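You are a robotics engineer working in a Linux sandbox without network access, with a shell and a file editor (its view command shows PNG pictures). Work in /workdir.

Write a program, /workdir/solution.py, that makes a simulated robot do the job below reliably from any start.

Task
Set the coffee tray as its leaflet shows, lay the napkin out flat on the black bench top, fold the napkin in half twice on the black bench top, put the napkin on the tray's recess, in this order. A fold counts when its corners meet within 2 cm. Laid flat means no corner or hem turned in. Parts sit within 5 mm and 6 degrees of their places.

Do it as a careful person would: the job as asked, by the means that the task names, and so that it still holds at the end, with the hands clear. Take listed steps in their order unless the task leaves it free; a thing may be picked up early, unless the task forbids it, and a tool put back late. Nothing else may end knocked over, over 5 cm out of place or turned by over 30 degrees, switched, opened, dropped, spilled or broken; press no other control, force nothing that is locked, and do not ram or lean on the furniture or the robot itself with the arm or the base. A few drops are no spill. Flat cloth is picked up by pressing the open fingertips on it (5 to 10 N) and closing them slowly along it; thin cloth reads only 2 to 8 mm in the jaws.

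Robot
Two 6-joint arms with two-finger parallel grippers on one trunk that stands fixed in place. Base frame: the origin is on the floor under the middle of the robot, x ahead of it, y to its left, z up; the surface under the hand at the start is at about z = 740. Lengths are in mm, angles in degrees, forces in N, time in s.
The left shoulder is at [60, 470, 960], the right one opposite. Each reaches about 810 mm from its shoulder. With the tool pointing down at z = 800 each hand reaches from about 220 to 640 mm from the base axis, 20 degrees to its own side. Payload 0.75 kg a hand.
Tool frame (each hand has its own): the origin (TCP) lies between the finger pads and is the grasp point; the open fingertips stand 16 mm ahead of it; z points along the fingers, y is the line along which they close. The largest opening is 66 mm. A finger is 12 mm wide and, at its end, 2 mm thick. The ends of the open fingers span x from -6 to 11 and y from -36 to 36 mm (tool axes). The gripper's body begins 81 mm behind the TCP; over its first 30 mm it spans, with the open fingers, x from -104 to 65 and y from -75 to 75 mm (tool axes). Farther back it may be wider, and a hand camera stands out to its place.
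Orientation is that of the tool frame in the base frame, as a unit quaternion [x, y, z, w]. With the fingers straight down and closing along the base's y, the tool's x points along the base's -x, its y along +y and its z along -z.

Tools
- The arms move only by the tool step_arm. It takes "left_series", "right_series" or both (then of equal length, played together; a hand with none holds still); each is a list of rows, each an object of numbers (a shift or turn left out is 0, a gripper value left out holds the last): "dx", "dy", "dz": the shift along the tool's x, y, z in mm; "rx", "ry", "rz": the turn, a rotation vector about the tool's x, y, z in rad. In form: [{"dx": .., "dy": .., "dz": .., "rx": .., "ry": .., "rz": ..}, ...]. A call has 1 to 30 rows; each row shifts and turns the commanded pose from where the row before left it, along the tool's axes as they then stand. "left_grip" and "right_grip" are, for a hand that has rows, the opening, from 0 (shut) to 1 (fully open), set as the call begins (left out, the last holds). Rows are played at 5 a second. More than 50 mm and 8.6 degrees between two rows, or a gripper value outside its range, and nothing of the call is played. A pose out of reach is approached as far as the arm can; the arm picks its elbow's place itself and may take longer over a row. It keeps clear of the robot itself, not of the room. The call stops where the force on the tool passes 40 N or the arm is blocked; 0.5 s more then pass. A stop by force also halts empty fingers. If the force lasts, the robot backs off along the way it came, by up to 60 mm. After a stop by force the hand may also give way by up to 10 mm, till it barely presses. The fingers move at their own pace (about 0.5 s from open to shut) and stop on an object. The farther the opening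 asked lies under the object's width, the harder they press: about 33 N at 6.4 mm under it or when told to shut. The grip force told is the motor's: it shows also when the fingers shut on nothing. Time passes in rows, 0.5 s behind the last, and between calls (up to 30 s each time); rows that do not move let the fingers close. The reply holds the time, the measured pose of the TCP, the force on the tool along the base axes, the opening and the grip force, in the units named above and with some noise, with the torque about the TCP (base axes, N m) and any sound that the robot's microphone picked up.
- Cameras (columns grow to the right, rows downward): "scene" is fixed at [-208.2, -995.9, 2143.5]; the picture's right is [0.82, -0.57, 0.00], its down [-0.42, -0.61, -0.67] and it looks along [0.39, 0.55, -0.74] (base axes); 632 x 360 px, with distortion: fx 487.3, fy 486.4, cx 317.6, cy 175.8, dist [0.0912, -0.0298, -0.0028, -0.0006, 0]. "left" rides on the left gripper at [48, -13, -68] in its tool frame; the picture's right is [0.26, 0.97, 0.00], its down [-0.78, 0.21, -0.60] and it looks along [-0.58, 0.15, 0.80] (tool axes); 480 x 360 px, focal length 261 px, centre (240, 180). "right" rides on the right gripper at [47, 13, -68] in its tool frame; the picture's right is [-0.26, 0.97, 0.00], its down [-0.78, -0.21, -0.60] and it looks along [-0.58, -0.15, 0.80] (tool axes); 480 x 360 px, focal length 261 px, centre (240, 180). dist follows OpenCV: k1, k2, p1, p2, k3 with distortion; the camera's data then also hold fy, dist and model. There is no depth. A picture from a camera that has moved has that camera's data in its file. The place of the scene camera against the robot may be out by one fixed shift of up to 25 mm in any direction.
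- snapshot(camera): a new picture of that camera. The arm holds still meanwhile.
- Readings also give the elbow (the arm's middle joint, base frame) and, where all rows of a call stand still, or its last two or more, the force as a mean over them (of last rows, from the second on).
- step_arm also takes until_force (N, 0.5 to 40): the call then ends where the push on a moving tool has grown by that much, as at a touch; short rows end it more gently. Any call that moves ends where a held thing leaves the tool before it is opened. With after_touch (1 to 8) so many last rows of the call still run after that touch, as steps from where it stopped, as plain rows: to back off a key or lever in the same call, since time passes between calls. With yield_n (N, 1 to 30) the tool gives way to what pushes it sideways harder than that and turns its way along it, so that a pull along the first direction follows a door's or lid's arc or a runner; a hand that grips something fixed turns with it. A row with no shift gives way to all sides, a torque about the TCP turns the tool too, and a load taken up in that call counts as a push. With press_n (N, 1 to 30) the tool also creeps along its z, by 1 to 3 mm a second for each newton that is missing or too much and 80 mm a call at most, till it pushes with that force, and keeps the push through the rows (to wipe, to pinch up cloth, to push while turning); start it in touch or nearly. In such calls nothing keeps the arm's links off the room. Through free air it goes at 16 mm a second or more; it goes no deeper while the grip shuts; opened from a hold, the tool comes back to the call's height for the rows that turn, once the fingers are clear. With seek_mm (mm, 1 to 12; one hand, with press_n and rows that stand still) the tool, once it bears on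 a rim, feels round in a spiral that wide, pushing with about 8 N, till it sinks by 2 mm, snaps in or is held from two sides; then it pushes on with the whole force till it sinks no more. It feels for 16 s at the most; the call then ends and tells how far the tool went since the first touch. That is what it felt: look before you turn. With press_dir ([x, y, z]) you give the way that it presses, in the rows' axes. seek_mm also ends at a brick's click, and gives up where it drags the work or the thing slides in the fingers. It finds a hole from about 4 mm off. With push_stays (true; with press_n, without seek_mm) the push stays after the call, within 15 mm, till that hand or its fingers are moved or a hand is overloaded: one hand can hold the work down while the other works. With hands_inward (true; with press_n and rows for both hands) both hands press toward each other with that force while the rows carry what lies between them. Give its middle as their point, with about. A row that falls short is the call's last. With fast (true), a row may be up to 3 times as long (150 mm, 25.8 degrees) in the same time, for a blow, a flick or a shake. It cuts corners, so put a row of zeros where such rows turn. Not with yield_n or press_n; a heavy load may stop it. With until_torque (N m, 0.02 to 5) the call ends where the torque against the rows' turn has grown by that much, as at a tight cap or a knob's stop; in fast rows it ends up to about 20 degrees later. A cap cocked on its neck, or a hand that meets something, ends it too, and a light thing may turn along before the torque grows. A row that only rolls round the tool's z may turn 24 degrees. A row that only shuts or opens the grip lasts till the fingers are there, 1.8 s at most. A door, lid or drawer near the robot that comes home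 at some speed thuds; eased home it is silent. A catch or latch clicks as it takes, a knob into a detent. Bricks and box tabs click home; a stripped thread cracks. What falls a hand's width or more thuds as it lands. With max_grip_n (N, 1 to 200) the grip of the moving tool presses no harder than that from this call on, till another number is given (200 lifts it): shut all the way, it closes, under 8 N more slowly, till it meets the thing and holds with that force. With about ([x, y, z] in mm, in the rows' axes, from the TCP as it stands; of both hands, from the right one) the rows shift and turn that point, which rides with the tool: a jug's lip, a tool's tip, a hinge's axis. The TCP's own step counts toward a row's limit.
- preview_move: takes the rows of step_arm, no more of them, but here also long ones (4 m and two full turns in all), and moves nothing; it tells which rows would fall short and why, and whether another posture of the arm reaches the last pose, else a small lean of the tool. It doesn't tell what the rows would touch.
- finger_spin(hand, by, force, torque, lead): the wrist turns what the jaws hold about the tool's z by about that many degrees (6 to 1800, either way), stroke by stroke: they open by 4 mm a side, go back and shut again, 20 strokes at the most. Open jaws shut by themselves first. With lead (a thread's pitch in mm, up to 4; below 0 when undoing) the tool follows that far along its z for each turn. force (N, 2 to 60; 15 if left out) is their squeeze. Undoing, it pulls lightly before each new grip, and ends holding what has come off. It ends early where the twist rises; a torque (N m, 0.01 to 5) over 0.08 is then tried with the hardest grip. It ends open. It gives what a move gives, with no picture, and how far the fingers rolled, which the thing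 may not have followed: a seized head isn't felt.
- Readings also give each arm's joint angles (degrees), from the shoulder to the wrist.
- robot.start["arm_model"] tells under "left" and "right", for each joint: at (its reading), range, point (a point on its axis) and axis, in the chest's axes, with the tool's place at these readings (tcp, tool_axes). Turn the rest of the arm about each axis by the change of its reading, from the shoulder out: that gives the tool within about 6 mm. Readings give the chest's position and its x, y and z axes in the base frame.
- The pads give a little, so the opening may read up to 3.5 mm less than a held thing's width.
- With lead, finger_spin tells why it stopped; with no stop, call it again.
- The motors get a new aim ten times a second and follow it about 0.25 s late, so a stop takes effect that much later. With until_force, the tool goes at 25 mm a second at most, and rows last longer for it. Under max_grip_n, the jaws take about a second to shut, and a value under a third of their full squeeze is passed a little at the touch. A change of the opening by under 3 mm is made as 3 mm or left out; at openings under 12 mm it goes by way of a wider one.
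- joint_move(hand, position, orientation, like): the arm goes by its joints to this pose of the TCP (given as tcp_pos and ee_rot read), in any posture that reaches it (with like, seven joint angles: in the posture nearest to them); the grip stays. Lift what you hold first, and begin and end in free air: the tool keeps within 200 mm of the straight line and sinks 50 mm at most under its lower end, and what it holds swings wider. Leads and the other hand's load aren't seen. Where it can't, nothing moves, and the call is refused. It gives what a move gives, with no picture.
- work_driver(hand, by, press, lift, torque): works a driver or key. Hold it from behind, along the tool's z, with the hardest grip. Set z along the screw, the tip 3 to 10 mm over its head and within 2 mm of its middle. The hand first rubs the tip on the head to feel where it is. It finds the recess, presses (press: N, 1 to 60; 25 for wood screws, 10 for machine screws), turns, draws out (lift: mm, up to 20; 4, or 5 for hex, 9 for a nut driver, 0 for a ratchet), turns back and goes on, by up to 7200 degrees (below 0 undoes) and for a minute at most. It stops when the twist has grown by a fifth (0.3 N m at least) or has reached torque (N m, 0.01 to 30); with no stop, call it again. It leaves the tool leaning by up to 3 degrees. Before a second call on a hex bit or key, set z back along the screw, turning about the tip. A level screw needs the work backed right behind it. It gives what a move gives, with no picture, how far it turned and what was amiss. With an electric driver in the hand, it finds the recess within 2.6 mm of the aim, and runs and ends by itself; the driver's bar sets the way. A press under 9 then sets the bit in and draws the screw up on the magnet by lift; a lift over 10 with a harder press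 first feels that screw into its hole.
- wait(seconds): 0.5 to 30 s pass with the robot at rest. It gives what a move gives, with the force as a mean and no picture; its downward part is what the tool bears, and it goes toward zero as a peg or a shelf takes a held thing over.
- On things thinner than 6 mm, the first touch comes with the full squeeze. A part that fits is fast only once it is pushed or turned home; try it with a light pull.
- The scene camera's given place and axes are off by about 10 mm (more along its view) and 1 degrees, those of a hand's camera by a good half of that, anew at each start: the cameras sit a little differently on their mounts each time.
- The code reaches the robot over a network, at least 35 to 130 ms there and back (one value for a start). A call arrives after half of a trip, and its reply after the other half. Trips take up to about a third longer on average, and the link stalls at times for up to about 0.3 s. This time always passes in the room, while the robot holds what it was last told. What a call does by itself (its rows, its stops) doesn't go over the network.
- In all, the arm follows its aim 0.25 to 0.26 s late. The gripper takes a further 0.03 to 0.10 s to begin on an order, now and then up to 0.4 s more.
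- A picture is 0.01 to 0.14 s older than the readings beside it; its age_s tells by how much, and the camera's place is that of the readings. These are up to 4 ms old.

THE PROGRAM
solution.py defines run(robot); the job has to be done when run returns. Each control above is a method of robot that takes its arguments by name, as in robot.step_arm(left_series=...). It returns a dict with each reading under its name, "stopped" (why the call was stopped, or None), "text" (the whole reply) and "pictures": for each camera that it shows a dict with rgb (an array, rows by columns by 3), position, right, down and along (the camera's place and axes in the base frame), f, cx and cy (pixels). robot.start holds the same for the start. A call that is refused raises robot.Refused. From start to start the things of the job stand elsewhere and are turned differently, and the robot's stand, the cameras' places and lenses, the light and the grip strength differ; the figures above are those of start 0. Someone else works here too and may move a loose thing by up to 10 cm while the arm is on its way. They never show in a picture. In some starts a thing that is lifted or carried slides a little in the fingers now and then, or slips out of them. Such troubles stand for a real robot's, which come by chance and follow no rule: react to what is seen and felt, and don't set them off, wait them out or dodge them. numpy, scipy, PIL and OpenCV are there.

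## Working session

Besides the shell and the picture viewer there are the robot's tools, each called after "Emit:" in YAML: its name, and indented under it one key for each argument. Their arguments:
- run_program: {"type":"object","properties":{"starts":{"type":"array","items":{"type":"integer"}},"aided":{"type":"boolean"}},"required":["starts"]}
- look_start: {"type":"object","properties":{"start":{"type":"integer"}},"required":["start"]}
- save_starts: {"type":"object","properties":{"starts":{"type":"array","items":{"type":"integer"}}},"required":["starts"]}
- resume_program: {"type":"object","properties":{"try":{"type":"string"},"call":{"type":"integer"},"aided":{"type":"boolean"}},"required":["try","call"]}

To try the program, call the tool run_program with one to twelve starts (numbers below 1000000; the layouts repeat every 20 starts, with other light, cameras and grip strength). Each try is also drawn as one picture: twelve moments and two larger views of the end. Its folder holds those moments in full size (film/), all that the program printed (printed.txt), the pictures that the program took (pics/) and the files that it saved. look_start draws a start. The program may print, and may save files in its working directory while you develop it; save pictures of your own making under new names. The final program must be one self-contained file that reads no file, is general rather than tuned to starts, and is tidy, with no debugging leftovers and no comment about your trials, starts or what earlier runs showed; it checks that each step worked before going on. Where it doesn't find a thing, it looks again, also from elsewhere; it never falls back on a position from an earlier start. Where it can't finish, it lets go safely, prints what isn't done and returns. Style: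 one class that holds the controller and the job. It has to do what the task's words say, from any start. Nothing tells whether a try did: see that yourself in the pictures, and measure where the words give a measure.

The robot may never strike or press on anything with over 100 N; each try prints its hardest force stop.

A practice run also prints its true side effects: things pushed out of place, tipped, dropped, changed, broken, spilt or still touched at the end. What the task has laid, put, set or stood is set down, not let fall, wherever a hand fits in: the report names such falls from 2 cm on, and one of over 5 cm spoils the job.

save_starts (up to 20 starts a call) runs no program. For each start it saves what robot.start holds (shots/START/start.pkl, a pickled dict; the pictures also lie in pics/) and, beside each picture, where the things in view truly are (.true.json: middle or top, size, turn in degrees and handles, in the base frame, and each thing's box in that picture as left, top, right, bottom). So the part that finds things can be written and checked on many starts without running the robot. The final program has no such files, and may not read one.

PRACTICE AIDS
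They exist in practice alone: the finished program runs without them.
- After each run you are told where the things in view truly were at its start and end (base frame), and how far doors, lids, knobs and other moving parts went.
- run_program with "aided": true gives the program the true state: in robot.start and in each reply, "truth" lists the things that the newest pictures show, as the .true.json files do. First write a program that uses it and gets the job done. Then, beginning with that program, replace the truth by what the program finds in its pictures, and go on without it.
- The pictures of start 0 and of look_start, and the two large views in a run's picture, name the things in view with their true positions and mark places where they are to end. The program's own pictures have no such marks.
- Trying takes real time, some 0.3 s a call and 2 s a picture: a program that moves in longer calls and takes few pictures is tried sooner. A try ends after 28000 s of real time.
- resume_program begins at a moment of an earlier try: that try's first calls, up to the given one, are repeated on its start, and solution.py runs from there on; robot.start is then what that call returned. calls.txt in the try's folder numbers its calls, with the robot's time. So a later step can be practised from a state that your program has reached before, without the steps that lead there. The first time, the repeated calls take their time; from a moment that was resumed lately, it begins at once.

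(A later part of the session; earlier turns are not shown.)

```bash
cd /workdir; cat src/00_head.py src/05_helpers.py src/10_arm.py
```

```text
"""Sets the coffee tray, then spreads the napkin, folds it twice and lays it in the tray's recess.

Lengths are in mm and angles in degrees.  Poses are (position, rotation matrix) in the base frame.
The tray doubles as a calibration target: every picture of it refines a model of each arm's errors.
"""
from types import SimpleNamespace as Record

import cv2
import numpy as np
from scipy import ndimage
from scipy.spatial.transform import Rotation

UP = np.array([0.0, 0.0, 1.0])
SIDE = {"left": -1, "right": 1}

# Arm: link lengths, joint limits kept a little inside the true ones, and the joints' softness.
UPPER_ARM, ELBOW_OFFSET, FOREARM, HAND = 300.0, 60.0, 300.0, 200.0
JOINT_LOW = np.array([-100.0, -60.0, 27.0, -150.0, 12.0, -168.0])
JOINT_HIGH = np.array([100.0, 70.5, 160.0, 150.0, 120.0, 168.0])
COMPLIANCE = np.array([1.0, 0.19, 0.21, 3.0, 1.2, 3.0])  # degrees per N m
STAND_X = 256.0  # how near a low gripper's body may come to the robot's stand
FREE_FORCE = 2.0  # the upward force that friction makes a hand read on its way down

# Gripper, in the tool frame; a finger's y counts outward from half the opening.
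OPENING = 66.0
TIP = np.array([2.5, 0.0, 16.5])
FINGER_EDGES = (((5.0, 0.0, 16.65), (0.0, 0.0, 16.7), (0, 0, 1)),
                ((-3.0, 0.4, 13.4), (-16.76, 4.14, -25.0), (-1, 0, 0)),
                ((9.1, 4.4, 11.3), (13.37, 13.7, -10.0), (1, 1, 0)))
FINGER_SECTIONS = ((17.0, -2.0, 8.0, 0.0, 2.5), (-36.0, -24.0, 27.0, 4.0, 26.0), (-70.0, -22.0, 22.0, 4.0, 27.0))
BODY_BOXES = (((-23, -76, -99), (21, 76, -75)), ((15, -26, -96), (68, 26, -66)), ((-118, -23, -138), (-20, 23, -95)),
              ((-40, -32, -230), (32, 32, -95)))

# Spread of the arm errors: joint offsets, base shift, base lean, camera shift, camera turn.
ERROR_SPREAD = np.array([0.7, 0.7, 1.0, 2.5, 2.0, 2.0, 5, 5, 3, 0.35, 0.35, 5, 5, 5, 0.8, 0.8, 0.8])
ERRORS = {"left": np.arange(17), "right": np.arange(17, 34)}
TRAY_POSE = np.arange(34, 37)

# Tray, in its own frame: u points from the recess to the seats, v to the left.
BENCH_Z, RECESS_Z, PLATE_Z, RIM_Z = 740.0, 748.0, 755.0, 758.0
TRAY_HALF = np.array([172.0, 115.0])
PLATE_U, RECESS_U = 26.0, -69.0
SEATS = {"glass": (132.5, 72.8, 21.1), "dish": (132.5, 0.0, 25.6), "pumpkin": (132.5, -72.8, 23.1),
         "pot": (61.7, 72.8, 25.4), "jug": (61.7, 0.0, 19.6), "saucer": (61.7, -72.8, 27.4)}

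# The napkin's side, and the free part of the bench top in the tray's frame (near right and far left corner).
NAPKIN = 290.0
BENCH_FREE = np.array([[-205.0, 117.0], [222.0, 500.0]])


def turn(axis, degrees):
    """Rotation matrix about the x, y or z axis."""
    c, s = np.cos(np.radians(degrees)), np.sin(np.radians(degrees))
    if axis == "x":
        return np.array([[1, 0, 0], [0, c, -s], [0, s, c]])
    if axis == "y":
        return np.array([[c, 0, s], [0, 1, 0], [-s, 0, c]])
    return np.array([[c, -s, 0], [s, c, 0], [0, 0, 1]])


def spin(vector):
    """Rotation matrix of a rotation vector in degrees."""
    return cv2.Rodrigues(np.radians(np.asarray(vector, float)))[0]


def spin_vector(matrix):
    return np.degrees(Rotation.from_matrix(matrix).as_rotvec())


def tool_axes(heading, tilt=0.0):
    """Tool orientation whose camera looks toward `heading`; a positive tilt leans the fingers that way."""
    return turn("z", heading) @ turn("y", 180.0 - tilt)


def wrap(degrees, period=360.0):
    return (degrees + period / 2) % period - period / 2


def bearing(vector):
    return np.degrees(np.arctan2(vector[1], vector[0]))


def direction(degrees):
    """Level unit vector (or vectors) at the given bearing."""
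    a = np.radians(degrees)
    return np.stack([np.cos(a), np.sin(a), np.zeros_like(a)], -1)


def length(vectors):
    return np.linalg.norm(vectors, axis=-1)


def unit(vectors):
    return vectors / np.maximum(length(vectors), 1e-9)[..., None]


def at_height(point, z):
    return np.array([point[0], point[1], z], float)


def box_corners(low, high):
    return np.array(np.meshgrid(*zip(low, high), indexing="ij"), float).reshape(3, -1).T


def sample(image, pixels, outside=0.0):
    """Bilinear samples of an image at an array of (column, row) positions."""
    flat = np.clip(pixels, -1e4, 1e4).reshape(-1, pixels.shape[-2], 2).astype(np.float32)
    values = cv2.remap(image, flat, None, cv2.INTER_LINEAR, borderValue=(outside,) * 4)
    return values.reshape(pixels.shape[:-1] + image.shape[2:])


class CoffeeTrayJob:
    """Controller of the two arms, and the job that it does."""

    class Trouble(Exception):
        """A step that cannot be finished."""

    def __init__(self, robot):
        self.robot = robot
        self.reading, self.gap, self.command, self.mount = {}, {}, {}, {}
        self.note(robot.start)
        for hand in SIDE:
            position, axes = self.command[hand] = self.reading[hand]
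            eye, eye_axes = self.given_pose(robot.start["pictures"][hand])
            self.mount[hand] = axes.T @ (eye - position), axes.T @ eye_axes
        self.estimate = np.zeros(37)
        self.covariance = np.diag(np.r_[ERROR_SPREAD, ERROR_SPREAD, 25, 25, 4] ** 2)
        self.parts, self.heading, self.skins = {}, {}, {}
        self.held = {hand: None for hand in SIDE}
        self.friction = {hand: np.zeros((2, 6)) for hand in SIDE}
        self.adrift = set()

    # ---------------------------------------------------------------- kinematics

    @staticmethod
    def shoulder(hand):
        return np.array([60.0, -470.0 * SIDE[hand], 960.0])

    def forward(self, hand, q):
        """Tool pose of the ideal arm."""
        side = SIDE[hand]
        axes = turn("z", side * q[0]) @ turn("y", q[1])
        position = self.shoulder(hand) + axes @ [ELBOW_OFFSET, 0.0, UPPER_ARM]
        axes = axes @ turn("y", q[2])
        position = position + FOREARM * axes[:, 2]
        axes = axes @ turn("z", side * q[3]) @ turn("y", q[4]) @ turn("z", side * q[5])
        return position + HAND * axes[:, 2], axes

    def inverse(self, hand, position, axes):
        """Joint angles of the ideal arm, elbow up; a pose out of reach gives the stretched arm."""
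        side, upper = SIDE[hand], np.hypot(ELBOW_OFFSET, UPPER_ARM)
        wrist = position - HAND * axes[:, 2] - self.shoulder(hand)
        bend = np.arccos(np.clip((wrist @ wrist - upper ** 2 - FOREARM ** 2) / (2 * upper * FOREARM), -1, 1))
        crook = np.arctan2(ELBOW_OFFSET, UPPER_ARM)
        lean = np.arctan2(np.hypot(*wrist[:2]), wrist[2])
        lean -= np.arctan2(FOREARM * np.sin(bend), upper + FOREARM * np.cos(bend))
        swing = np.arctan2(wrist[1], wrist[0])
        m = (turn("z", np.degrees(swing)) @ turn("y", np.degrees(lean + bend))).T @ axes
        return np.degrees([side * swing, lean - crook, bend + crook, side * np.arctan2(m[1, 2], m[0, 2]),
                           np.arccos(np.clip(m[2, 2], -1, 1)), side * np.arctan2(m[2, 1], -m[2, 0])])

    @staticmethod
    def weight_torques(q):
        """Rough torques of the arm's own weight at shoulder, elbow and wrist, in N m."""
        upper, fore, tool = np.sin(np.radians([q[1] + 11.3, q[1] + q[2], q[1] + q[2] + q[4]]))
        wrist = 0.65 * tool + 0.12
        elbow = 3.6 * fore + wrist
        return np.array([6.2 * upper + elbow, elbow, wrist])

    def true_pose(self, hand, q, errors=None):
        """Where the tool really is when the joints read q."""
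        errors = self.estimate[ERRORS[hand]] if errors is None else errors
        position, axes = self.forward(hand, q + errors[:6])
        lean, base = spin([errors[9], errors[10], 0.0]), self.shoulder(hand)
        return base + errors[6:9] + lean @ (position - base), lean @ axes

    def joints_for(self, hand, position, axes):
        """The joint readings at which the tool really has this pose."""
        errors = self.estimate[ERRORS[hand]]
        lean, base = spin([errors[9], errors[10], 0.0]), self.shoulder(hand)
        return self.inverse(hand, base + lean.T @ (position - base - errors[6:9]), lean.T @ axes) - errors[:6]

    def reaches(self, hand, position, axes, margin=0.0):
        """Whether the joints allow this pose, with the gripper clear of the robot's stand."""
        q = self.joints_for(hand, position, axes)
        x, _, z = self.forward(hand, q)[0] - 100 * axes[:, 2]
        clear = z > 1000 or x > STAND_X - 0.45 * max(z - 857, 0)
        return bool(clear and np.all(q > JOINT_LOW + margin) and np.all(q < JOINT_HIGH - margin))

    def joints(self, hand):
        return self.inverse(hand, *self.reading[hand])

    def pose(self, hand):
        return self.true_pose(hand, self.joints(hand))

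    def camera_on_tool(self, hand, errors=None):
        errors = self.estimate[ERRORS[hand]] if errors is None else errors
        return self.mount[hand][0] + errors[11:14], spin(errors[14:17]) @ self.mount[hand][1]

    # ---------------------------------------------------------------- motion

    def note(self, reply):
        for hand in SIDE:
            axes = Rotation.from_quat(reply[hand + "_ee_rot"]).as_matrix()
            self.reading[hand] = np.array(reply[hand + "_tcp_pos"], float), axes
            self.gap[hand] = reply[hand + "_finger_gap"]
        self.reply = reply

    def dead_band(self, hand, q):
        """Middle and half width of the range in which a joint's command may lie off its angle at rest."""
        shoulder, elbow, wrist = self.weight_torques(q)
        low, high = self.friction[hand]
        half = np.array([0.15, 0.45 + 0.05 * shoulder, 0.18 * elbow, 0.3, 0.42, 0.35])
        return (np.array([0.0, 0.15 - 0.15 * shoulder, -0.14 * elbow, 0.0, 0.0, 0.0]) + (high + low) / 2,
                np.maximum(half + (high - low) / 2, 0.4 * half))

    def play(self, aims, gap=None, step=48.0, **options):
        """Sends each hand in `aims` through its commanded joint angles; tells whether no stop came."""
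        rows, poses = {hand: [] for hand in aims}, {hand: [self.command[hand]] for hand in aims}
        for postures in zip(*aims.values()):
            moves = []
            for hand, q in zip(aims, postures):
                (position, axes), (goal, goal_axes) = poses[hand][-1], self.forward(hand, q)
                moves.append((goal - position, spin_vector(axes.T @ goal_axes)))
            count = int(max(max(1, np.ceil(length(a) / step), np.ceil(length(b) / 8.4)) for a, b in moves))
            for hand, (shift, rotation) in zip(aims, moves):
                for _ in range(count):
                    position, axes = poses[hand][-1]
                    values = np.r_[axes.T @ shift, np.radians(rotation)] / count
                    rows[hand].append(dict(zip(("dx", "dy", "dz", "rx", "ry", "rz"), values.tolist())))
                    poses[hand].append((position + shift / count, axes @ spin(rotation / count)))
        if gap is not None:
            options.update({hand + "_grip": float(np.clip(gap / OPENING, 0, 1)) for hand in aims})
        for first in range(0, max(map(len, rows.values())), 30):
            series = {hand + "_series": rows[hand][first:first + 30] for hand in aims}
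            self.note(self.robot.step_arm(**series, **options))
            if self.reply["stopped"] or any("out of reach" in key for key in self.reply):
                self.command.update({hand: self.reading[hand] for hand in aims})
                self.adrift.update(aims)
                self.log("STOPPED", self.reply["stopped"], [v for k, v in self.reply.items() if "out of reach" in k]) #DEV
                return False
            self.command.update({hand: poses[hand][:first + 31][-1] for hand in aims})
        return True

    def give(self, hand, q, force):
        """Angles by which the soft joints must be led for the fingertips to exert this force."""
        poses = [self.forward(hand, q + 0.01 * e) for e in np.vstack([np.zeros(6), np.eye(6)])]
        tips = np.array([position + axes @ TIP for position, axes in poses])
        return COMPLIANCE * ((tips[1:] - tips[0]) @ force) / np.radians(0.01) / 1000

    def follow(self, paths, **options):
        """Moves each hand through the joint angles of its path, leading each joint by its friction."""
        aims, ways = {hand: [] for hand in paths}, {}
        for hand, path in paths.items():
            if hand in self.adrift and self.tip(hand)[2] > RIM_Z + 60:
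                self.synchronise(hand)
            first = before = self.joints(hand)
            middle, half = self.dead_band(hand, before)
            drag = np.clip((self.inverse(hand, *self.command[hand]) - before - middle) / half, -1, 1)
            for q in path:
                middle, half = self.dead_band(hand, q)
                drag = np.clip(drag + (q - before) / 0.12, -1, 1)
                aims[hand].append(q + middle + half * drag)
                before = q
            ways[hand] = np.where((before - first) * drag > 1.0, np.trunc(drag), 0)
        if not self.play(aims, **options):
            return False
        for hand, way in ways.items():
            if len(paths) == 1 and hand not in self.adrift and self.tip(hand)[2] > BENCH_Z + 10:
                short = np.clip(paths[hand][-1] - self.joints(hand), -0.6, 0.6)
                self.friction[hand] += 0.3 * short * np.array([way < 0, way > 0])
        return True

    def bear_down(self, hand, force, floor, tries=5):
        """Leads the fingertips down until they press with this force; `floor` is where they should touch."""
        felt = self.reply[hand + "_ft_force"][2] - FREE_FORCE
        for _ in range(tries):
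            q, (position, axes) = self.joints(hand), self.pose(hand)
            air = np.clip(self.tip(hand)[2] - floor, 0, 8) if felt < 2.5 else 0.0
            lead = self.joints_for(hand, position - air * UP, axes) - q + self.give(hand, q, (felt - force) * UP)
            aim = self.inverse(hand, *self.command[hand]) + lead
            if not self.play({hand: [aim, aim, aim]}):
                return False
            felt = self.reply.get(hand + "_mean force", self.reply[hand + "_ft_force"])[2] - FREE_FORCE
            if felt > force - 1.5:
                return True
        return False

    def straight(self, hand, start, goal, step):
        """Joint angles along the straight line between two tool poses."""
        rotation = spin_vector(start[1].T @ goal[1])
        count = int(max(1, np.ceil(length(goal[0] - start[0]) / step), np.ceil(length(rotation) / 7.0)))
        return [self.joints_for(hand, start[0] + (goal[0] - start[0]) * t, start[1] @ spin(rotation * t))
                for t in np.arange(1, count + 1) / count]

    def sweep(self, hand, start, goal, step=38.0):
        """Joint angles evenly spaced between two postures."""
        ways = [self.forward(hand, start + (goal - start) * t) for t in np.linspace(0, 1, 5)]
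        travel = sum(length(b[0] - a[0]) for a, b in zip(ways, ways[1:]))
        turning = sum(length(spin_vector(a[1].T @ b[1])) for a, b in zip(ways, ways[1:]))
        count = int(max(1, np.ceil(travel / step), np.ceil(turning / 7.2)))
        return [start + (goal - start) * t for t in np.arange(1, count + 1) / count]

    def line_to(self, hand, position, axes=None, step=25.0, **options):
        start = self.pose(hand)
        goal = np.asarray(position, float), start[1] if axes is None else axes
        return self.follow({hand: self.straight(hand, start, goal, step)}, **options)

    def swing_to(self, hand, position, axes, **options):
        goal = self.joints_for(hand, np.asarray(position, float), axes)
        return self.follow({hand: self.sweep(hand, self.joints(hand), goal)}, **options)

    def set_gap(self, hand, gap, **options):
        return self.play({hand: [self.inverse(hand, *self.command[hand])]}, gap=gap, **options)

    def synchronise(self, hand):
        """Makes the commanded pose known, by commanding it outright where the arm stands."""
        q = self.joints(hand)
        position, axes = self.forward(hand, q + self.dead_band(hand, q)[0])
        try:
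            self.note(self.robot.joint_move(hand=hand, position=position.tolist(), like=np.insert(q, 2, 0).tolist(),
                                            orientation=Rotation.from_matrix(axes).as_quat().tolist()))
            self.command[hand] = self.reading[hand] if self.reply["stopped"] else (position, axes)
            self.adrift.discard(hand)
        except self.robot.Refused:
            pass

    def settle(self, hand, position, axes, point=np.zeros(3), within=(0.6, 1.0, 0.7), tries=8):
        """Works a point of the tool onto its place against the joints' friction.

        `within` holds the level distance, the height and the angle that may remain.
        """
        goal, target = self.joints_for(hand, position, axes), position + axes @ point
        fine = np.array([0.03, 0.04, 0.06, 0.12, 0.1, 0.25])
        pushed = np.zeros(6)
        for _ in range(tries):
            now, now_axes = self.pose(hand)
            miss = now + now_axes @ point - target
            if np.all(np.array([length(miss[:2]), abs(miss[2]), length(spin_vector(axes.T @ now_axes))]) < within):
                return True
            q = self.joints(hand)
            middle, half = self.dead_band(hand, q)
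            lead, error = self.inverse(hand, *self.command[hand]) - q - middle, goal - q
            way = np.sign(error) * (np.abs(error) > fine)
            going = np.maximum(way * lead, 0.6 * half) + 0.15 * half * (way == pushed)
            lead = np.where(way == 0, 0.8 * lead, error + way * np.minimum(going, 2.2 * half))
            pushed = way
            if not self.play({hand: [q + middle + lead]}):
                return False
        return False

    def park(self, hand):
        self.swing_to(hand, [270.0, -440.0 * SIDE[hand], 1020.0], tool_axes(0))
```

```bash
cd /workdir; cat src/20_camera.py src/30_tray.py src/40_room.py
```

```text
    # ---------------------------------------------------------------- pictures

    @staticmethod
    def given_pose(picture):
        axes = np.stack([picture["right"], picture["down"], picture["along"]], 1)
        return np.array(picture["position"], float), Rotation.from_matrix(axes).as_matrix()

    def make_view(self, camera, picture):
        eye, axes = self.given_pose(picture)
        rgb = cv2.GaussianBlur(np.asarray(picture["rgb"], np.float32), (0, 0), 0.7)
        view = Record(camera=camera, rgb=rgb, eye=eye, axes=axes, dist=picture.get("dist"),
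                      focal=np.array([picture["f"], picture.get("fy", picture["f"])]),
                      centre=np.array([picture["cx"], picture["cy"]]) - 0.5,
                      free=np.ones(rgb.shape[:2], np.float32))
        if camera in SIDE:
            tool = axes @ self.mount[camera][1].T
            view.q, view.gap = self.inverse(camera, eye - tool @ self.mount[camera][0], tool), self.gap[camera]
            view.jitter = np.zeros(6)
            self.place_view(view)
        return view

    def snap(self, camera):
        return self.make_view(camera, self.robot.snapshot(camera=camera)["pictures"][camera])

    def view_pose(self, view, errors, jitter):
        position, axes = self.true_pose(view.camera, view.q, errors)
        position, axes = position + jitter[:3], spin(jitter[3:]) @ axes
        eye, eye_axes = self.camera_on_tool(view.camera, errors)
        return (position, axes), (position + axes @ eye, axes @ eye_axes)

    def place_view(self, view):
        """Brings a hand camera's pose, and the mask of what its fingers leave free, up to the calibration."""
        view.tool, (view.eye, view.axes) = self.view_pose(view, self.estimate[ERRORS[view.camera]], view.jitter)
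        view.free = np.ones(view.rgb.shape[:2], np.float32)
        for piece in self.finger_pieces(view.gap):
            self.blank(view, view.free, view.tool[0] + piece @ view.tool[1].T)

    @staticmethod
    def project(view, points, pose=None):
        """Pixels of points; those behind the camera land far outside the picture."""
        eye, axes = pose or (view.eye, view.axes)
        local = (points - eye) @ axes
        xy = local[..., :2] / np.maximum(local[..., 2:], 1e-3)
        if view.dist is not None:
            k1, k2, p1, p2, k3 = view.dist
            x, y = xy[..., 0], xy[..., 1]
            r2 = np.minimum(x * x + y * y, 1.0)
            radial = 1 + r2 * (k1 + r2 * (k2 + r2 * k3))
            xy = np.stack([x * radial + 2 * p1 * x * y + p2 * (r2 + 2 * x * x),
                           y * radial + 2 * p2 * x * y + p1 * (r2 + 2 * y * y)], -1)
        return xy * view.focal + view.centre

    def blank(self, view, mask, points, grow=3):
        """Clears the convex outline of these points in a mask."""
        points = points[(points - view.eye) @ view.axes[:, 2] > 4]
        if len(points) > 2:
            hull = cv2.convexHull(np.clip(self.project(view, points), -5000, 5000).round().astype(np.int32))
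            cv2.fillConvexPoly(mask, hull, 0)
            if grow:
                cv2.polylines(mask, [hull], True, 0, 2 * grow)

    def from_above(self, view, image, grid, outside=0.0):
        """An image resampled at a grid of points in the room."""
        return sample(image, self.project(view, grid), outside)

    @staticmethod
    def level_grid(low, high, z, pitch):
        """Points of a level rectangle; the first index runs along x, the second along y."""
        x, y = np.meshgrid(np.arange(low[0], high[0], pitch), np.arange(low[1], high[1], pitch), indexing="ij")
        return np.stack([x, y, np.full(x.shape, z)], -1)

    def across(self, view, points, tangents, outward):
        """Pixels of points on an edge, and the edge's outward normals in the picture."""
        pixels = self.project(view, points)
        along = unit(self.project(view, points + 0.1 * tangents) - pixels)
        normals = along[:, ::-1] * [-1, 1]
        side = np.sum((self.project(view, points + 0.1 * outward) - pixels) * normals, 1)
        return pixels, normals * np.where(side < 0, -1, 1)[:, None]

    @staticmethod
    def profiles(image, free, pixels, normals, reach):
        """Slopes of an image per pixel along lines across an edge, the offsets, and where they are seen."""
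        offsets = np.arange(-np.ceil(reach) - 1, np.ceil(reach) + 1.1, 0.5)
        lines = pixels[:, None] + offsets[:, None] * normals[:, None]
        return np.gradient(sample(image, lines), 0.5, axis=1), offsets, sample(free, lines) > 0.99

    @staticmethod
    def peaks(response, offsets, seen, least):
        """Offset of the strongest response on each line, and whether it is a clear one."""
        response = np.where(ndimage.minimum_filter1d(seen, 3, axis=1, mode="constant"), response, -np.inf)
        best = np.clip(response.argmax(1), 1, len(offsets) - 2)
        a, b, c = (np.maximum(response[np.arange(len(best)), best + k], -1e3) for k in (-1, 0, 1))
        found = (b > least) & (a > -1e3) & (c > -1e3) & seen[:, len(offsets) // 2]
        return offsets[best] + 0.5 * np.clip(0.5 * (a - c) / np.minimum(a - 2 * b + c, -1e-6), -0.5, 0.5), found

    def aim(self, hand, target, distance, axes):
        """Tool position at which the hand's camera looks at a target from this distance."""
        eye, eye_axes = self.camera_on_tool(hand)
        return target - axes @ (eye + distance * eye_axes[:, 2])

    # ---------------------------------------------------------------- tray and calibration

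    def on_tray(self, points, pose=None):
        """Base coordinates of points given in the tray's frame."""
        x, y, yaw = self.estimate[TRAY_POSE] if pose is None else pose
        return np.asarray(points, float) @ turn("z", yaw).T + [x, y, 0.0]

    def to_tray(self, points):
        x, y, yaw = self.estimate[TRAY_POSE]
        return (np.asarray(points, float) - [x, y, 0.0]) @ turn("z", yaw)

    @staticmethod
    def tray_edges(eye):
        """Points and outward normals of the tray's outline and seats, and which belong to the outline."""
        points, normals = [], []
        for axis, count in ((0, 32), (1, 48)):
            for sign in (-1, 1):
                side = np.zeros((count, 3))
                side[:, axis] = sign * TRAY_HALF[axis]
                side[:, 1 - axis] = np.linspace(-1, 1, count) * (TRAY_HALF[1 - axis] - 4)
                side[:, 2] = np.where(side[:, 0] > PLATE_U, PLATE_Z, RIM_Z)
                if sign * eye[axis] > TRAY_HALF[axis]:
                    side[:, 2] = BENCH_Z
                points.append(side)
                normals.append(np.tile(np.eye(3)[axis] * sign, (count, 1)))
        ring = direction(np.arange(0, 360, 11.25))
        for u, v, radius in SEATS.values():
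            points.append([u, v, PLATE_Z] + radius * ring)
            normals.append(ring)
        points = np.vstack(points)
        return points, np.vstack(normals), np.arange(len(points)) < 160

    @staticmethod
    def redness(rgb):
        return np.log((rgb[..., 0] + 8) / (rgb[..., 2] + 8))

    def find_tray(self, views):
        """Rough pose of the tray: an oak-coloured rectangle with the dark bench around it."""
        pitch = 5.0
        grid = self.level_grid((150, -600), (900, 600), PLATE_Z, pitch)
        oak, dark, seen = (np.zeros(grid.shape[:2], np.float32) for _ in range(3))
        for view in views:
            rgb, free = self.from_above(view, view.rgb, grid), self.from_above(view, view.free, grid)
            red, green = self.redness(rgb), np.log((rgb[..., 1] + 8) / (rgb[..., 2] + 8))
            oak += free * ((red > 0.18) & (red < 0.85) & (green > 0.3 * red) & (green < 0.8 * red))
            dark += free * ((red < 0.12) & (rgb.mean(2) < 120))
            seen += free
        oak, dark = oak / np.maximum(seen, 1), dark / np.maximum(seen, 1)
        best = -np.inf
        for yaw in range(-30, 31, 3):
            local = np.abs(self.level_grid((-225, -225), (226, 226), 0.0, pitch) @ turn("z", yaw))[..., :2]
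            outside = (local - TRAY_HALF).max(-1)
            inside, around = np.float32(outside < 0), np.float32((outside > 0) & (outside < 25))
            score = (cv2.filter2D(oak, -1, inside / inside.sum(), borderType=cv2.BORDER_CONSTANT)
                     + 0.5 * cv2.filter2D(dark - oak, -1, around / around.sum(), borderType=cv2.BORDER_CONSTANT))
            if score.max() > best:
                best, pose = score.max(), np.r_[grid[np.unravel_index(score.argmax(), score.shape)][:2], yaw]
        return pose if best > 0.75 else None

    def tray_free(self, view):
        """Mask of the picture without the fingers and the known parts."""
        free = view.free.copy()
        for part in self.parts.values():
            self.blank(view, free, self.part_hull(part, view))
        return free

    def calibrate(self, view, drift=0.15):
        """Refines the arm's errors and the tray's pose from one picture; tells whether the tray fitted.

        `drift` is how far the tray may have moved since the last picture.
        """
        hand, kept = view.camera, (self.estimate, view.jitter)
        used = np.r_[ERRORS[hand], TRAY_POSE, 37:43]
        prior, spread = np.r_[self.estimate, np.zeros(6)], np.zeros((43, 43))
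        spread[:37, :37] = self.covariance
        spread[34:, 34:] += np.diag(np.array([drift, drift, drift / 4, 0.3, 0.3, 0.4, 0.07, 0.07, 0.07]) ** 2)
        state, stiffness = prior.copy(), np.linalg.inv(spread)
        warmth, grey = view.rgb[..., 0] - view.rgb[..., 2], view.rgb.mean(2)

        def pixels_at(values, points, fingers):
            tool, camera = self.view_pose(view, values[:17], values[20:])
            world = np.vstack([self.on_tray(points, values[17:20]), tool[0] + fingers @ tool[1].T])
            return self.project(view, world, camera)

        def slopes(points, fingers, normals):
            base = pixels_at(state[used], points, fingers)
            moved = [pixels_at(state[used] + 0.01 * e, points, fingers) for e in np.eye(len(used))]
            return np.sum((np.array(moved) - base) * normals, 2).T / 0.01

        reach, information = None, stiffness
        for stage in range(9):
            free = self.tray_free(view)
            points, outward, outline = self.tray_edges(self.to_tray(view.eye))
            yaw = turn("z", self.estimate[TRAY_POSE][2])
            pixels, normals = self.across(view, self.on_tray(points), np.cross(outward, UP) @ yaw.T, outward @ yaw.T)
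            shown = sample(free, pixels) > 0.99
            if shown.sum() < 25:
                break
            points, outline, pixels, normals = points[shown], outline[shown], pixels[shown], normals[shown]
            rows = slopes(points, np.zeros((0, 3)), normals)
            if reach is None:
                doubt = np.sqrt(np.einsum("ij,jk,ik->i", rows, spread[np.ix_(used, used)], rows))
                reach = np.clip(2.5 * np.median(doubt), 4.0, 45.0)
            slope, offsets, seen = self.profiles(np.dstack([-warmth, grey]), free, pixels, normals, reach)
            miss, found = self.peaks(np.where(outline[:, None], slope[..., 0], slope[..., 1]), offsets, seen, 3.0)
            found &= outline | (reach < 7)
            noise = np.where(points[:, 2] == BENCH_Z, 1.5, 0.6) * max(1.0, reach / 3)
            rows, wanted, noise = rows[found], miss[found], noise[found]
            tips, tip_normals, tip_miss = self.finger_misses(view, grey, min(reach, 12.0))
            if len(tips):
                rows = np.vstack([rows, slopes(np.zeros((0, 3)), tips, tip_normals)])
                wanted, noise = np.r_[wanted, tip_miss], np.r_[noise, np.full(len(tips), 3.0 * max(1.0, reach / 3))]
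            change = np.zeros(43)
            for _ in range(6):
                left = wanted - rows @ change[used]
                weight = 1 / (noise ** 2 + 2 * left ** 2)
                information, pull = stiffness.copy(), stiffness @ (prior - state)
                information[np.ix_(used, used)] += rows.T * weight @ rows
                pull[used] += rows.T * weight @ wanted
                change = np.linalg.solve(information, pull)
            state += change
            self.estimate, view.jitter = state[:37].copy(), state[37:].copy()
            self.place_view(view)
            if reach <= 2.5:
                fits = np.abs(left[:found.sum()]) < 0.9
                view.fit = int(fits.sum()), int(shown.sum()), round(float((state - prior) @ stiffness @ (state - prior)))
                if fits.sum() > max(20, 0.55 * shown.sum()) and view.fit[2] < 60:
                    self.covariance = np.linalg.inv(information)[:37, :37]
                    return True
                break
            reach = max(2.5, reach * 0.6)
        self.estimate, view.jitter = kept
        self.place_view(view)
        return False

    def finger_misses(self, view, grey, reach):
        """Points on the empty fingers' edges, their normals in the picture, and how far off they are seen."""
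        if self.held[view.camera] or view.gap < 40:
            return np.zeros((0, 3)), None, None
        points, tangents, outward = [], [], []
        for side in (-1, 1):
            for start, end, normal in np.array(FINGER_EDGES):
                points += [(p + [0, view.gap / 2, 0]) * [1, side, 1] for p in np.linspace(start, end, 6)]
                tangents += [(end - start) * [1, side, 1]] * 6
                outward += [normal * [1, side, 1]] * 6
        position, axes = view.tool
        points = np.array(points)
        pixels, normals = self.across(view, position + points @ axes.T, tangents @ axes.T, outward @ axes.T)
        slope, offsets, seen = self.profiles(grey, np.ones_like(grey), pixels, normals, reach)
        miss, found = self.peaks(slope, offsets, seen, 8.0)
        return points[found], normals[found], miss[found]

    @staticmethod
    def finger_pieces(gap):
        """Corners of convex pieces that make up the fingers."""
        return [np.array([(x, side * (gap / 2 + y), z) for z, *spans in FINGER_SECTIONS[k:k + 2]
                          for x in spans[:2] for y in spans[2:]]) for side in (-1, 1) for k in (0, 1)]

    def survey_poses(self, hand):
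        """Varied poses from which the hand's camera sees the tray."""
        target = self.on_tray([30.0, 0.0, PLATE_Z])
        outward = bearing(target - self.shoulder(hand))
        side = SIDE[hand]
        for swing, tilt, roll, distance in ((0, 0, 0, 320), (-35, 10, 0, 240), (35, 15, 0, 300), (0, 30, 100, 250),
                                            (0, 40, 160, 300), (0, 25, -100, 260), (0, -12, 0, 250)):
            for extra, back in ((0, 0), (8, 0), (8, 50), (16, 50), (16, 100), (24, 100), (24, 150)):
                axes = tool_axes(outward + side * swing, tilt + extra) @ turn("z", side * roll)
                position = self.aim(hand, target - back * direction(outward), distance, axes)
                if self.reaches(hand, position, axes, 3) and position[2] > 880:
                    yield position, axes
                    break

    def locate_tray(self):
        """Finds the tray and calibrates both arms on it."""
        views = [self.make_view(hand, self.robot.start["pictures"][hand]) for hand in SIDE]
        for hand in SIDE:
            self.synchronise(hand)
            self.park(hand)
        pose = self.find_tray(views + [self.snap("scene")])
        for hand in SIDE:
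            if pose is None:
                self.swing_to(hand, [330.0, -200.0 * SIDE[hand], 1060.0], tool_axes(35.0 * SIDE[hand]), gap=OPENING)
                views.append(self.snap(hand))
                self.park(hand)
                pose = self.find_tray(views)
        if pose is None:
            raise self.Trouble("the tray was not found")
        self.estimate[TRAY_POSE] = pose

    def calibrate_arm(self, hand):
        good = 0
        for position, axes in self.survey_poses(hand):
            self.swing_to(hand, position, axes, gap=OPENING)
            view = self.snap(hand)
            good += self.calibrate(view)
            self.log("calibrate", hand, view.q.round(), getattr(view, "fit", None), self.estimate[TRAY_POSE]) #DEV
        if good < 3:
            raise self.Trouble("the %s arm could not be calibrated on the tray" % hand)


    # ---------------------------------------------------------------- keeping clear

    @staticmethod
    def skin(corners, pitch):
        """Points on the faces of a six-sided piece, given by its corners in the order of `box_corners`."""
        cube = corners.reshape(2, 2, 2, 3)
        counts = [int(length(np.diff(cube, axis=k)).max() / pitch) + 2 for k in range(3)]
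        shares = np.stack(np.meshgrid(*[np.linspace(0, 1, n) for n in counts], indexing="ij"), -1).reshape(-1, 3)
        shares = shares[np.any((shares == 0) | (shares == 1), 1)]
        a, b, c = (np.stack([1 - share, share], 1) for share in shares.T)
        return np.einsum("ni,nj,nk,ijkl->nl", a, b, c, cube)

    def gripper_skin(self, gap):
        """Points on the gripper's surface in the tool frame: those of the fingers, and those of the body."""
        key = round(gap)
        if key not in self.skins:
            self.skins[key] = (np.vstack([self.skin(piece, 7.0) for piece in self.finger_pieces(key)]),
                               np.vstack([self.skin(box_corners(*box), 14.0) for box in BODY_BOXES]))
        return self.skins[key]

    def clearance(self, position, axes, gap, spared=(), over_tray=False):
        """Room between the gripper and the tray, the leaflet, the bench and all parts but the spared ones."""
        fingers, body = (position + points @ axes.T for points in self.gripper_skin(gap))
        points = np.vstack([body, fingers])
        local = self.to_tray(points)
        rim = np.where(local[:, 0] > PLATE_U + 3, PLATE_Z, RIM_Z)
        tray = np.maximum((np.abs(local[:, :2]) - TRAY_HALF).max(1), local[:, 2] - rim)
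        leaflet = np.maximum(0.89 * (BENCH_FREE[1, 0] - 4 - local[:, 0]) + 0.45 * (local[:, 2] - BENCH_Z), 90 - local[:, 1])
        room = min(tray[:len(body) if over_tray else None].min(), leaflet.min(), body[:, 2].min() - BENCH_Z)
        for name, part in self.parts.items():
            if name not in spared:
                room = min(room, self.distance_to(part, points).min())
        return room

    def distance_to(self, part, points):
        return np.maximum(length(points[:, :2] - part.centre[:2]) - part.radius, points[:, 2] - part.top)

    def part_hull(self, part, view):
        ring = part.centre + part.radius * direction(np.arange(0, 360, 30))
        return np.vstack([ring, ring + (part.top - part.centre[2]) * UP])
```

```bash
cd /workdir; cat src/50_napkin.py src/60_cloth.py src/65_spread.py src/80_dev.py
```

```text
    # ---------------------------------------------------------------- seeing the napkin

    def on_bench(self, u, v, height=0.0):
        """A point over the bench, counted from the near right corner of its free part."""
        return self.on_tray([BENCH_FREE[0, 0] + u, BENCH_FREE[0, 1] + v, BENCH_Z + height])

    def napkin_view(self, hand):
        """A picture whose mask leaves out the other hand and all that stands on the tray."""
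        view = self.snap(hand)
        view.free = self.tray_free(view)
        other = next(name for name in SIDE if name != hand)
        position, axes = self.pose(other)
        for piece in self.finger_pieces(self.gap[other]) + [box_corners(*box) for box in BODY_BOXES]:
            self.blank(view, view.free, position + piece @ axes.T)
        return view

    def napkin_outline(self, views, reach_over=90.0, pitch=1.0):
        """Where the napkin covers the bench: its outline, running anticlockwise, and which of it is in sight."""
        grid = self.on_tray(self.level_grid(BENCH_FREE[0] - [40, reach_over], BENCH_FREE[1] + [0, 40], BENCH_Z + 1, pitch))
        orange = np.full(grid.shape[:2], np.inf)
        self.mosaic = np.zeros(grid.shape) #DEV
        for view in views:
            beside = np.ones_like(view.free)
            self.blank(view, beside, self.on_tray(box_corners([*-TRAY_HALF, BENCH_Z], [*TRAY_HALF, RIM_Z])))
            seen, beside = (self.from_above(view, mask, grid) > 0.99 for mask in (view.free, beside))
            tint = self.from_above(view, np.log((view.rgb[..., 0] + 8) / (view.rgb[..., 1] + 8)), grid)
            if (seen & beside).any():
                bench = np.clip(np.percentile(tint[seen & beside], 15) + 0.02, -0.15, 0.1) + 0.28 * ~beside
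                self.mosaic = np.where((seen & (tint - bench < orange + 0.1))[..., None], self.from_above(view, view.rgb, grid), self.mosaic) #DEV
                orange = np.where(seen, np.minimum(orange, tint - bench), orange)
        seen = np.isfinite(orange)
        cloth = ndimage.binary_opening(seen & (orange > 0.22), iterations=1)
        contours = cv2.findContours(cloth.astype(np.uint8), cv2.RETR_EXTERNAL, cv2.CHAIN_APPROX_NONE)[0]
        contour = max(contours, key=cv2.contourArea, default=None)
        self.picture = np.dstack([cloth, seen, np.clip(np.where(seen, orange, 0), 0, 1)]) * 255.0, grid #DEV
        if contour is None or cv2.contourArea(contour) * pitch ** 2 < 300:
            return None
        columns, rows = contour[:, 0].T
        points = ndimage.gaussian_filter1d(grid[rows, columns], 1.5, axis=0, mode="wrap")
        sighted = ndimage.binary_erosion(seen, iterations=3)[rows, columns]
        run = np.r_[0.0, np.cumsum(length(np.roll(points, -1, 0) - points))]
        even = np.arange(0, run[-1], 1.0)
        points = np.stack([np.interp(even, run[:-1], column) for column in points.T], 1)
        sighted = np.interp(even, run[:-1], sighted) > 0.99
        area = np.cross(points, np.roll(points, -1, 0))[:, 2].sum() / 2
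        order = slice(None, None, 1 if area > 0 else -1)
        return Record(points=points[order], sighted=sighted[order], area=abs(area))

    @staticmethod
    def napkin_corners(outline, reach=45):
        """The outline's corners, each with its tip, angle, inward direction and the straight runs beside it."""
        points, count = outline.points, len(outline.points)
        before, after = (unit(np.roll(points, k, 0) - points) for k in (20, -20))
        bend = np.degrees(np.arctan2(np.cross(after, before)[:, 2], np.sum(before * after, 1))) % 360
        corners = []
        for index in np.flatnonzero((bend == ndimage.minimum_filter1d(bend, 31, mode="wrap")) & (bend < 140)):
            if not outline.sighted[(index + np.arange(-25, 26)) % count].all():
                continue
            sides, runs = [], []
            for way in (1, -1):
                side = points[(index + way * np.arange(5, min(300, count // 2))) % count]
                near = side[:reach - 5]
                along = np.linalg.svd(near - near.mean(0), full_matrices=False)[2][0]
                along *= np.sign(along @ (near[-1] - near[0]))
                astray = length(np.cross(side - near.mean(0), along)) > 4.0 + 0.07 * np.arange(len(side))
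                sides.append((near.mean(0), along))
                runs.append(5 + int(astray.argmax() if astray.any() else len(side)))
            (a, along_a), (b, along_b) = sides
            angle = np.degrees(np.arccos(np.clip(along_a @ along_b, -1, 1)))
            meet = a + along_a * np.cross(b - a, along_b)[2] / max(np.cross(along_a, along_b)[2], 0.1)
            tip = meet if length(meet - points[index]) < 6 else points[index]
            corners.append(Record(tip=at_height(tip, BENCH_Z), angle=angle, inward=unit(along_a + along_b), runs=runs,
                                  sides=(along_a, along_b), blunt=length(meet - points[index]), index=index))
        return corners

    def look_down(self, hand, target, distance, heading=None):
        """Takes a picture of a place on the bench from as steeply above it as the arm allows."""
        heading = bearing(target - self.shoulder(hand)) if heading is None else heading
        for tilt in range(-24, 61, 4):
            axes = tool_axes(heading, tilt)
            position = self.aim(hand, target, distance, axes)
            if self.reaches(hand, position, axes, 4):
                break
        self.swing_to(hand, position, axes, gap=OPENING)
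        self.heading[hand] = heading
        return self.napkin_view(hand)

    # ---------------------------------------------------------------- handling cloth

    def tip(self, hand):
        position, axes = self.pose(hand)
        return position + axes @ TIP

    def leaning(self, hand, tip, heading):
        """Tool pose with the fingertips at or near `tip`, leaning no more than the arm's reach asks for."""
        outward = bearing(tip - self.shoulder(hand))
        steepest = min(45.0 + 0.5 * max(tip[2] - BENCH_Z, 0), 95.0)
        roll = np.clip(outward - heading, -162, 162)
        for short in np.arange(0.0, 300.0, 4.0):
            near = tip - short * direction(outward)
            for lean in sorted(np.arange(-40.0, steepest), key=abs) if short == 0 else np.arange(steepest, 20, -4):
                axes = tool_axes(outward, lean) @ turn("z", roll)
                q = self.joints_for(hand, near - axes @ TIP, axes)
                if q[1] < JOINT_HIGH[1] - 3 and 32 < q[2] < 150 and 16 < q[4] < 112:
                    return near - axes @ TIP, axes
        return tip - axes @ TIP, axes

    def carry(self, ways, step=30.0, **options):
        """Leads the fingertips of one hand or both along waypoints, each given as (point, heading)."""
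        marks = {hand: np.array([np.r_[self.tip(hand), self.heading[hand]]] + [np.r_[p, h] for p, h in way])
                 for hand, way in ways.items()}
        moves = np.array([np.diff(m, axis=0) for m in marks.values()])
        counts = np.maximum(length(moves[..., :3]) / step, np.abs(moves[..., 3]) / 7.0).max(0)
        times = np.concatenate([k + np.arange(1, n + 1) / n for k, n in enumerate(np.ceil(counts + 1e-6))])
        paths = {}
        for hand, m in marks.items():
            samples = np.stack([np.interp(times, np.arange(len(m)), column) for column in m.T], 1)
            first = self.pose(hand)[1]
            rest = spin_vector(self.leaning(hand, m[0, :3], m[0, 3])[1].T @ first)
            paths[hand] = []
            for t, row in zip(times, samples):
                position, axes = self.leaning(hand, row[:3], row[3])
                tip, axes = position + axes @ TIP, axes @ spin(rest * max(0.0, 1 - t))
                paths[hand].append(self.joints_for(hand, tip - axes @ TIP, axes))
            self.heading[hand] = m[-1, 3]
        return self.follow(paths, **options)

    def pinch_pose(self, hand, point, heading):
        """Heading and tool orientation, with level jaws, that reach a point on the bench; near the given heading."""
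        outward = bearing(point - self.shoulder(hand))
        best = None
        for change in range(-90, 91, 6):
            way = outward + wrap(heading + change - outward)
            for tilt in sorted(range(-45, 46, 3), key=abs):
                axes = tool_axes(way, tilt)
                if all(self.reaches(hand, point + [0, 0, z] - axes @ TIP, axes, 3) for z in (0, 30)):
                    cost = abs(tilt) + 0.5 * abs(change)
                    if (best is None or cost < best[0]) and self.clearance(point - axes @ TIP, axes, 46) > 5:
                        best = cost, way, axes
                    break
        return best and best[1:]

    def pinch(self, hand, point, heading, gap=36.0, press=6.0):
        """Presses the open fingertips on the cloth and closes them slowly; tells whether they hold it.

        The pleat that they raise runs along `heading`.
        """
        pose = self.pinch_pose(hand, point, heading)
        if pose is None:
            return False
        self.heading[hand], axes = pose
        at = point - axes @ TIP
        self.swing_to(hand, at + [0, 0, 50] - 35 * axes[:, 2], axes, gap=gap)
        self.line_to(hand, at + [0, 0, 14], axes)
        self.settle(hand, at + [0, 0, 12], axes, TIP, within=(2.0, 6, 1), tries=3)
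        self.line_to(hand, at + [0, 0, 3], axes)
        self.bear_down(hand, press, point[2] + 2)
        say = lambda tag: self.log(tag, hand, self.gap[hand], self.tip(hand) - point, self.reply[hand + "_ft_force"], round(heading), round(self.heading[hand]), round(np.degrees(np.arccos(-axes[2, 2])))) #DEV
        say("press") #DEV
        self.set_gap(hand, 0, max_grip_n=7)
        self.set_gap(hand, 0, max_grip_n=200)
        say("firm") #DEV
        return self.holds_cloth(hand)

    def holds_cloth(self, hand):
        return 0.7 < self.gap[hand] < 15

    def let_go(self, hand, gap=36.0):
        """Opens the fingers and draws them off the cloth."""
        self.set_gap(hand, gap)
        position, axes = self.pose(hand)
        self.line_to(hand, position + [0, 0, 50] - 30 * axes[:, 2])

    # ---------------------------------------------------------------- spreading the napkin

    def survey_napkin(self):
        """The napkin's outline, seen from high above by the left hand."""
        views = [self.look_down("left", self.on_bench(215, 190), 470, heading) for heading in (-50, 25)]
        return self.napkin_outline(views)

    @staticmethod
    def corner_flaw(corner):
        """How unlike a true corner of the napkin a corner of its outline is."""
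        return abs(corner.angle - 88) + 3 * corner.blunt + 0.5 * max(0, 60 - min(corner.runs))

    def corners_seen(self, hand, place, distance=260):
        """Looks at a place and gives the corners of the napkin's outline in that picture."""
        target = place - 0.1 * distance * unit(at_height(place - self.shoulder(hand), 0))
        outline = self.napkin_outline([self.look_down(hand, target, distance)])
        corners = self.napkin_corners(outline) if outline else []
        self.draw("near", outline, corners, [place]) #DEV
        return corners

    @staticmethod
    def hold_point(corner, beside=0.0, deeper=0.0):
        """Where both fingers land on the cloth at a corner, or that far beside it along its longer hem."""
        depth = np.clip(23 / np.tan(np.radians(corner.angle / 2)), 24, 42) + deeper
        return corner.tip + depth * corner.inward + beside * corner.sides[int(corner.runs[1] > corner.runs[0] - 20)]

    def take_corner(self, hand, place, within=30.0, beside=0.0):
        """Looks for the napkin's corner at a place and pinches it."""
        for attempt in range(3):
            corners = [c for c in self.corners_seen(hand, place, 260 + 50 * attempt) if length(c.tip - place) < within]
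            if corners:
                corner = min(corners, key=lambda c: length(c.tip - place))
                place, point = corner.tip, self.hold_point(corner, beside, 4.0 * attempt)
                if self.pinch(hand, point, bearing(corner.inward), 36 + 4 * attempt, 6 + attempt):
                    return True
                self.let_go(hand)
        return False

    def trail_out(self):
        """Lays the napkin, hanging from the left hand, so that the right one can take its lowest corner."""
        far = length((self.on_bench(0, 0) - self.shoulder("right"))[:2])
        wanted = self.on_bench(40, np.clip(690 - far, 50, 90))
        foot, end = self.on_bench(45, 115), self.on_bench(340, 280, 12)
        for _ in range(4):
            along = unit(at_height(end - foot, 0))
            way = bearing(along) - 180
            stroke = [foot - 80 * along + 385 * UP, foot + 15 * along + 330 * UP, foot + 345 * along + 12 * UP]
            start = self.tip("left")
            rise = [(start + 60 * UP, self.heading["left"]), (at_height(0.5 * (start + stroke[0]), stroke[0][2]), way)]
            self.carry({"left": rise + [(point, way) for point in stroke]})
            self.tell("kite") #DEV
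            if not self.holds_cloth("left"):
                return None
            corners = self.corners_seen("right", foot + 30 * along, 360)
            corner = max(corners, key=lambda c: length(c.tip - self.tip("left")) - 0.3 * c.angle, default=None)
            if corner is None or length(corner.tip - self.tip("left")) < 240:
                foot = foot + 40 * direction(60.0)
                continue
            if self.pinch_pose("right", self.hold_point(corner), bearing(corner.inward)):
                return corner
            self.park("right")
            foot = foot + wanted - corner.tip
        return None

    def stretch(self, middle, way, spacing):
        """Draws the hands apart until the cloth between them is taut; gives their distance then."""
        for spacing in np.arange(spacing, 400.0, 20.0):
            self.carry({hand: [(middle - side * spacing / 2 * direction(way), way + 90 * side - 90)]
                        for hand, side in SIDE.items()})
            apart = length(self.tip("left") - self.tip("right"))
            self.log("stretch", spacing, round(apart), self.gap) #DEV
            if apart < spacing - 12:
                break
        return apart - 8

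    def lay_doubled(self):
        """Lays the napkin, stretched between the hands, so that the corner next to the right hand's shows."""
        left, right = self.tip("left"), self.tip("right")
        self.carry({hand: [(self.tip(hand) + 80 * UP, self.heading[hand])] for hand in SIDE})
        spacing = self.stretch(self.on_bench(130, 190, 280), 75.0, length(left - right) - 10)
        places = ((self.on_bench(-25, 55, 262), 88.0), (self.on_bench(35, 50, 205), 80.0), (self.on_bench(165, 42, 14), 55.0))
        self.carry({"right": [(point, way) for point, way in places],
                    "left": [(point + spacing * direction(way), way - 180) for point, way in places]})
        self.tell("half") #DEV

    def spread_once(self, corner):
        """Works from any hold to two neighbouring corners, and lays the napkin down by these."""
        if not self.take_corner("left", corner.tip, beside=60):
            return
        corner = self.trail_out()
        if corner is None or not self.take_corner("right", corner.tip):
            return
        self.lay_doubled()
        self.let_go("left")
        if not self.holds_cloth("right"):
            return
        outline, held = self.survey_napkin(), at_height(self.tip("right"), BENCH_Z)
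        corners = self.napkin_corners(outline) if outline else []
        self.draw("half", outline, corners); self.mark("half") #DEV
        corners = [c for c in corners if abs(length(c.tip - held) - 265) < 50 and self.corner_flaw(c) < 50]
        if corners and self.take_corner("left", max(corners, key=lambda c: bearing(c.tip - held)).tip):
            self.mark("two") #DEV
            self.lay_flat()

    def lay_flat(self, spacing=240.0):
        """Lays the napkin, held by two neighbouring corners, toward the robot."""
        left, right = self.tip("left"), self.tip("right")
        line, across = unit(at_height(left - right, 0)), direction(90.0)
        stroke = [self.on_bench(u, 175, z) for u, z in ((355, 292), (290, 255), (25, 4))]
        middle = at_height(0.5 * (left + right), stroke[0][2] + 30)
        ways = {}
        for hand, side in SIDE.items():
            ways[hand] = [(middle - side * spacing / 2 * line, self.heading[hand])]
            ways[hand] += [(point - side * spacing / 2 * across, 45.0 * side) for point in stroke]
        self.carry({hand: way[:2] for hand, way in ways.items()})
        self.tell("hang"); self.log(self.tip("left"), self.tip("right")); self.peek("hang") #DEV
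        self.carry({hand: way[2:] for hand, way in ways.items()})
        self.log("laid", self.gap, self.tip("left"), self.tip("right")) #DEV
        self.mark("laid") #DEV
        for hand in SIDE:
            self.bear_down(hand, 3.0, BENCH_Z + 2)
            self.let_go(hand)
    def log(self, *a): #DEV
        print("%6.1f #%d" % (self.reply.get("time_s", 0), getattr(self.robot, "n", 0)), *a, file=open("log.txt", "a")) #DEV
    def peek(self, tag, camera="scene"): #DEV
        r = self.robot.snapshot(camera=camera) #DEV
        cv2.imwrite("peek_%03d_%s.png" % (self.robot.n, tag), np.asarray(r["pictures"][camera]["rgb"])[..., ::-1]) #DEV
        for t in r.get("truth") or []: #DEV
            if t["name"] == "napkin": self.log("TRUTH", tag, np.array(t["own_corners"]).astype(int).tolist(), t["lies_open"], t["top_z"]) #DEV
    def mark(self, tag, **extra): #DEV
        save(self, self.robot, tag, **extra) #DEV
    def draw(self, tag, outline, corners=(), marks=()): #DEV
        im, grid = self.picture #DEV
        im = np.where(im[..., 1:2] > 0, self.mosaic[..., ::-1] * 1.3, 0).clip(0, 255).astype(np.uint8).copy() #DEV
        px = lambda p: tuple(int(round(v)) for v in (self.to_tray(p) - self.to_tray(grid[0, 0]))[1::-1]) #DEV
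        for p, s in zip(outline.points[::3], outline.sighted[::3]) if outline else (): cv2.circle(im, px(p), 0, (0, 255, 0) if s else (255, 0, 255)) #DEV
        for k in corners: #DEV
            cv2.line(im, px(k.tip), px(k.tip + 22 * k.inward), (255, 255, 0)) #DEV
            cv2.putText(im, "%d %d/%d" % (k.angle, *k.runs), px(k.tip), 0, 0.45, (255, 255, 255)) #DEV
        for p in marks: cv2.circle(im, px(p), 3, (255, 0, 0), -1) #DEV
        cv2.imwrite("map_%03d_%s.png" % (self.robot.n, tag), im) #DEV
    def truth(self, name="napkin"): #DEV
        return next((t for t in self.reply.get("truth") or [] if name in t["name"]), None) #DEV
    def tell(self, tag, origin=(0, 0, 0)): #DEV
        t = self.truth() #DEV
        if t: self.log("TRUTH", tag, (np.array(t["own_corners"]) - origin).astype(int).tolist(), t["lies_open"], t["top_z"]) #DEV
```

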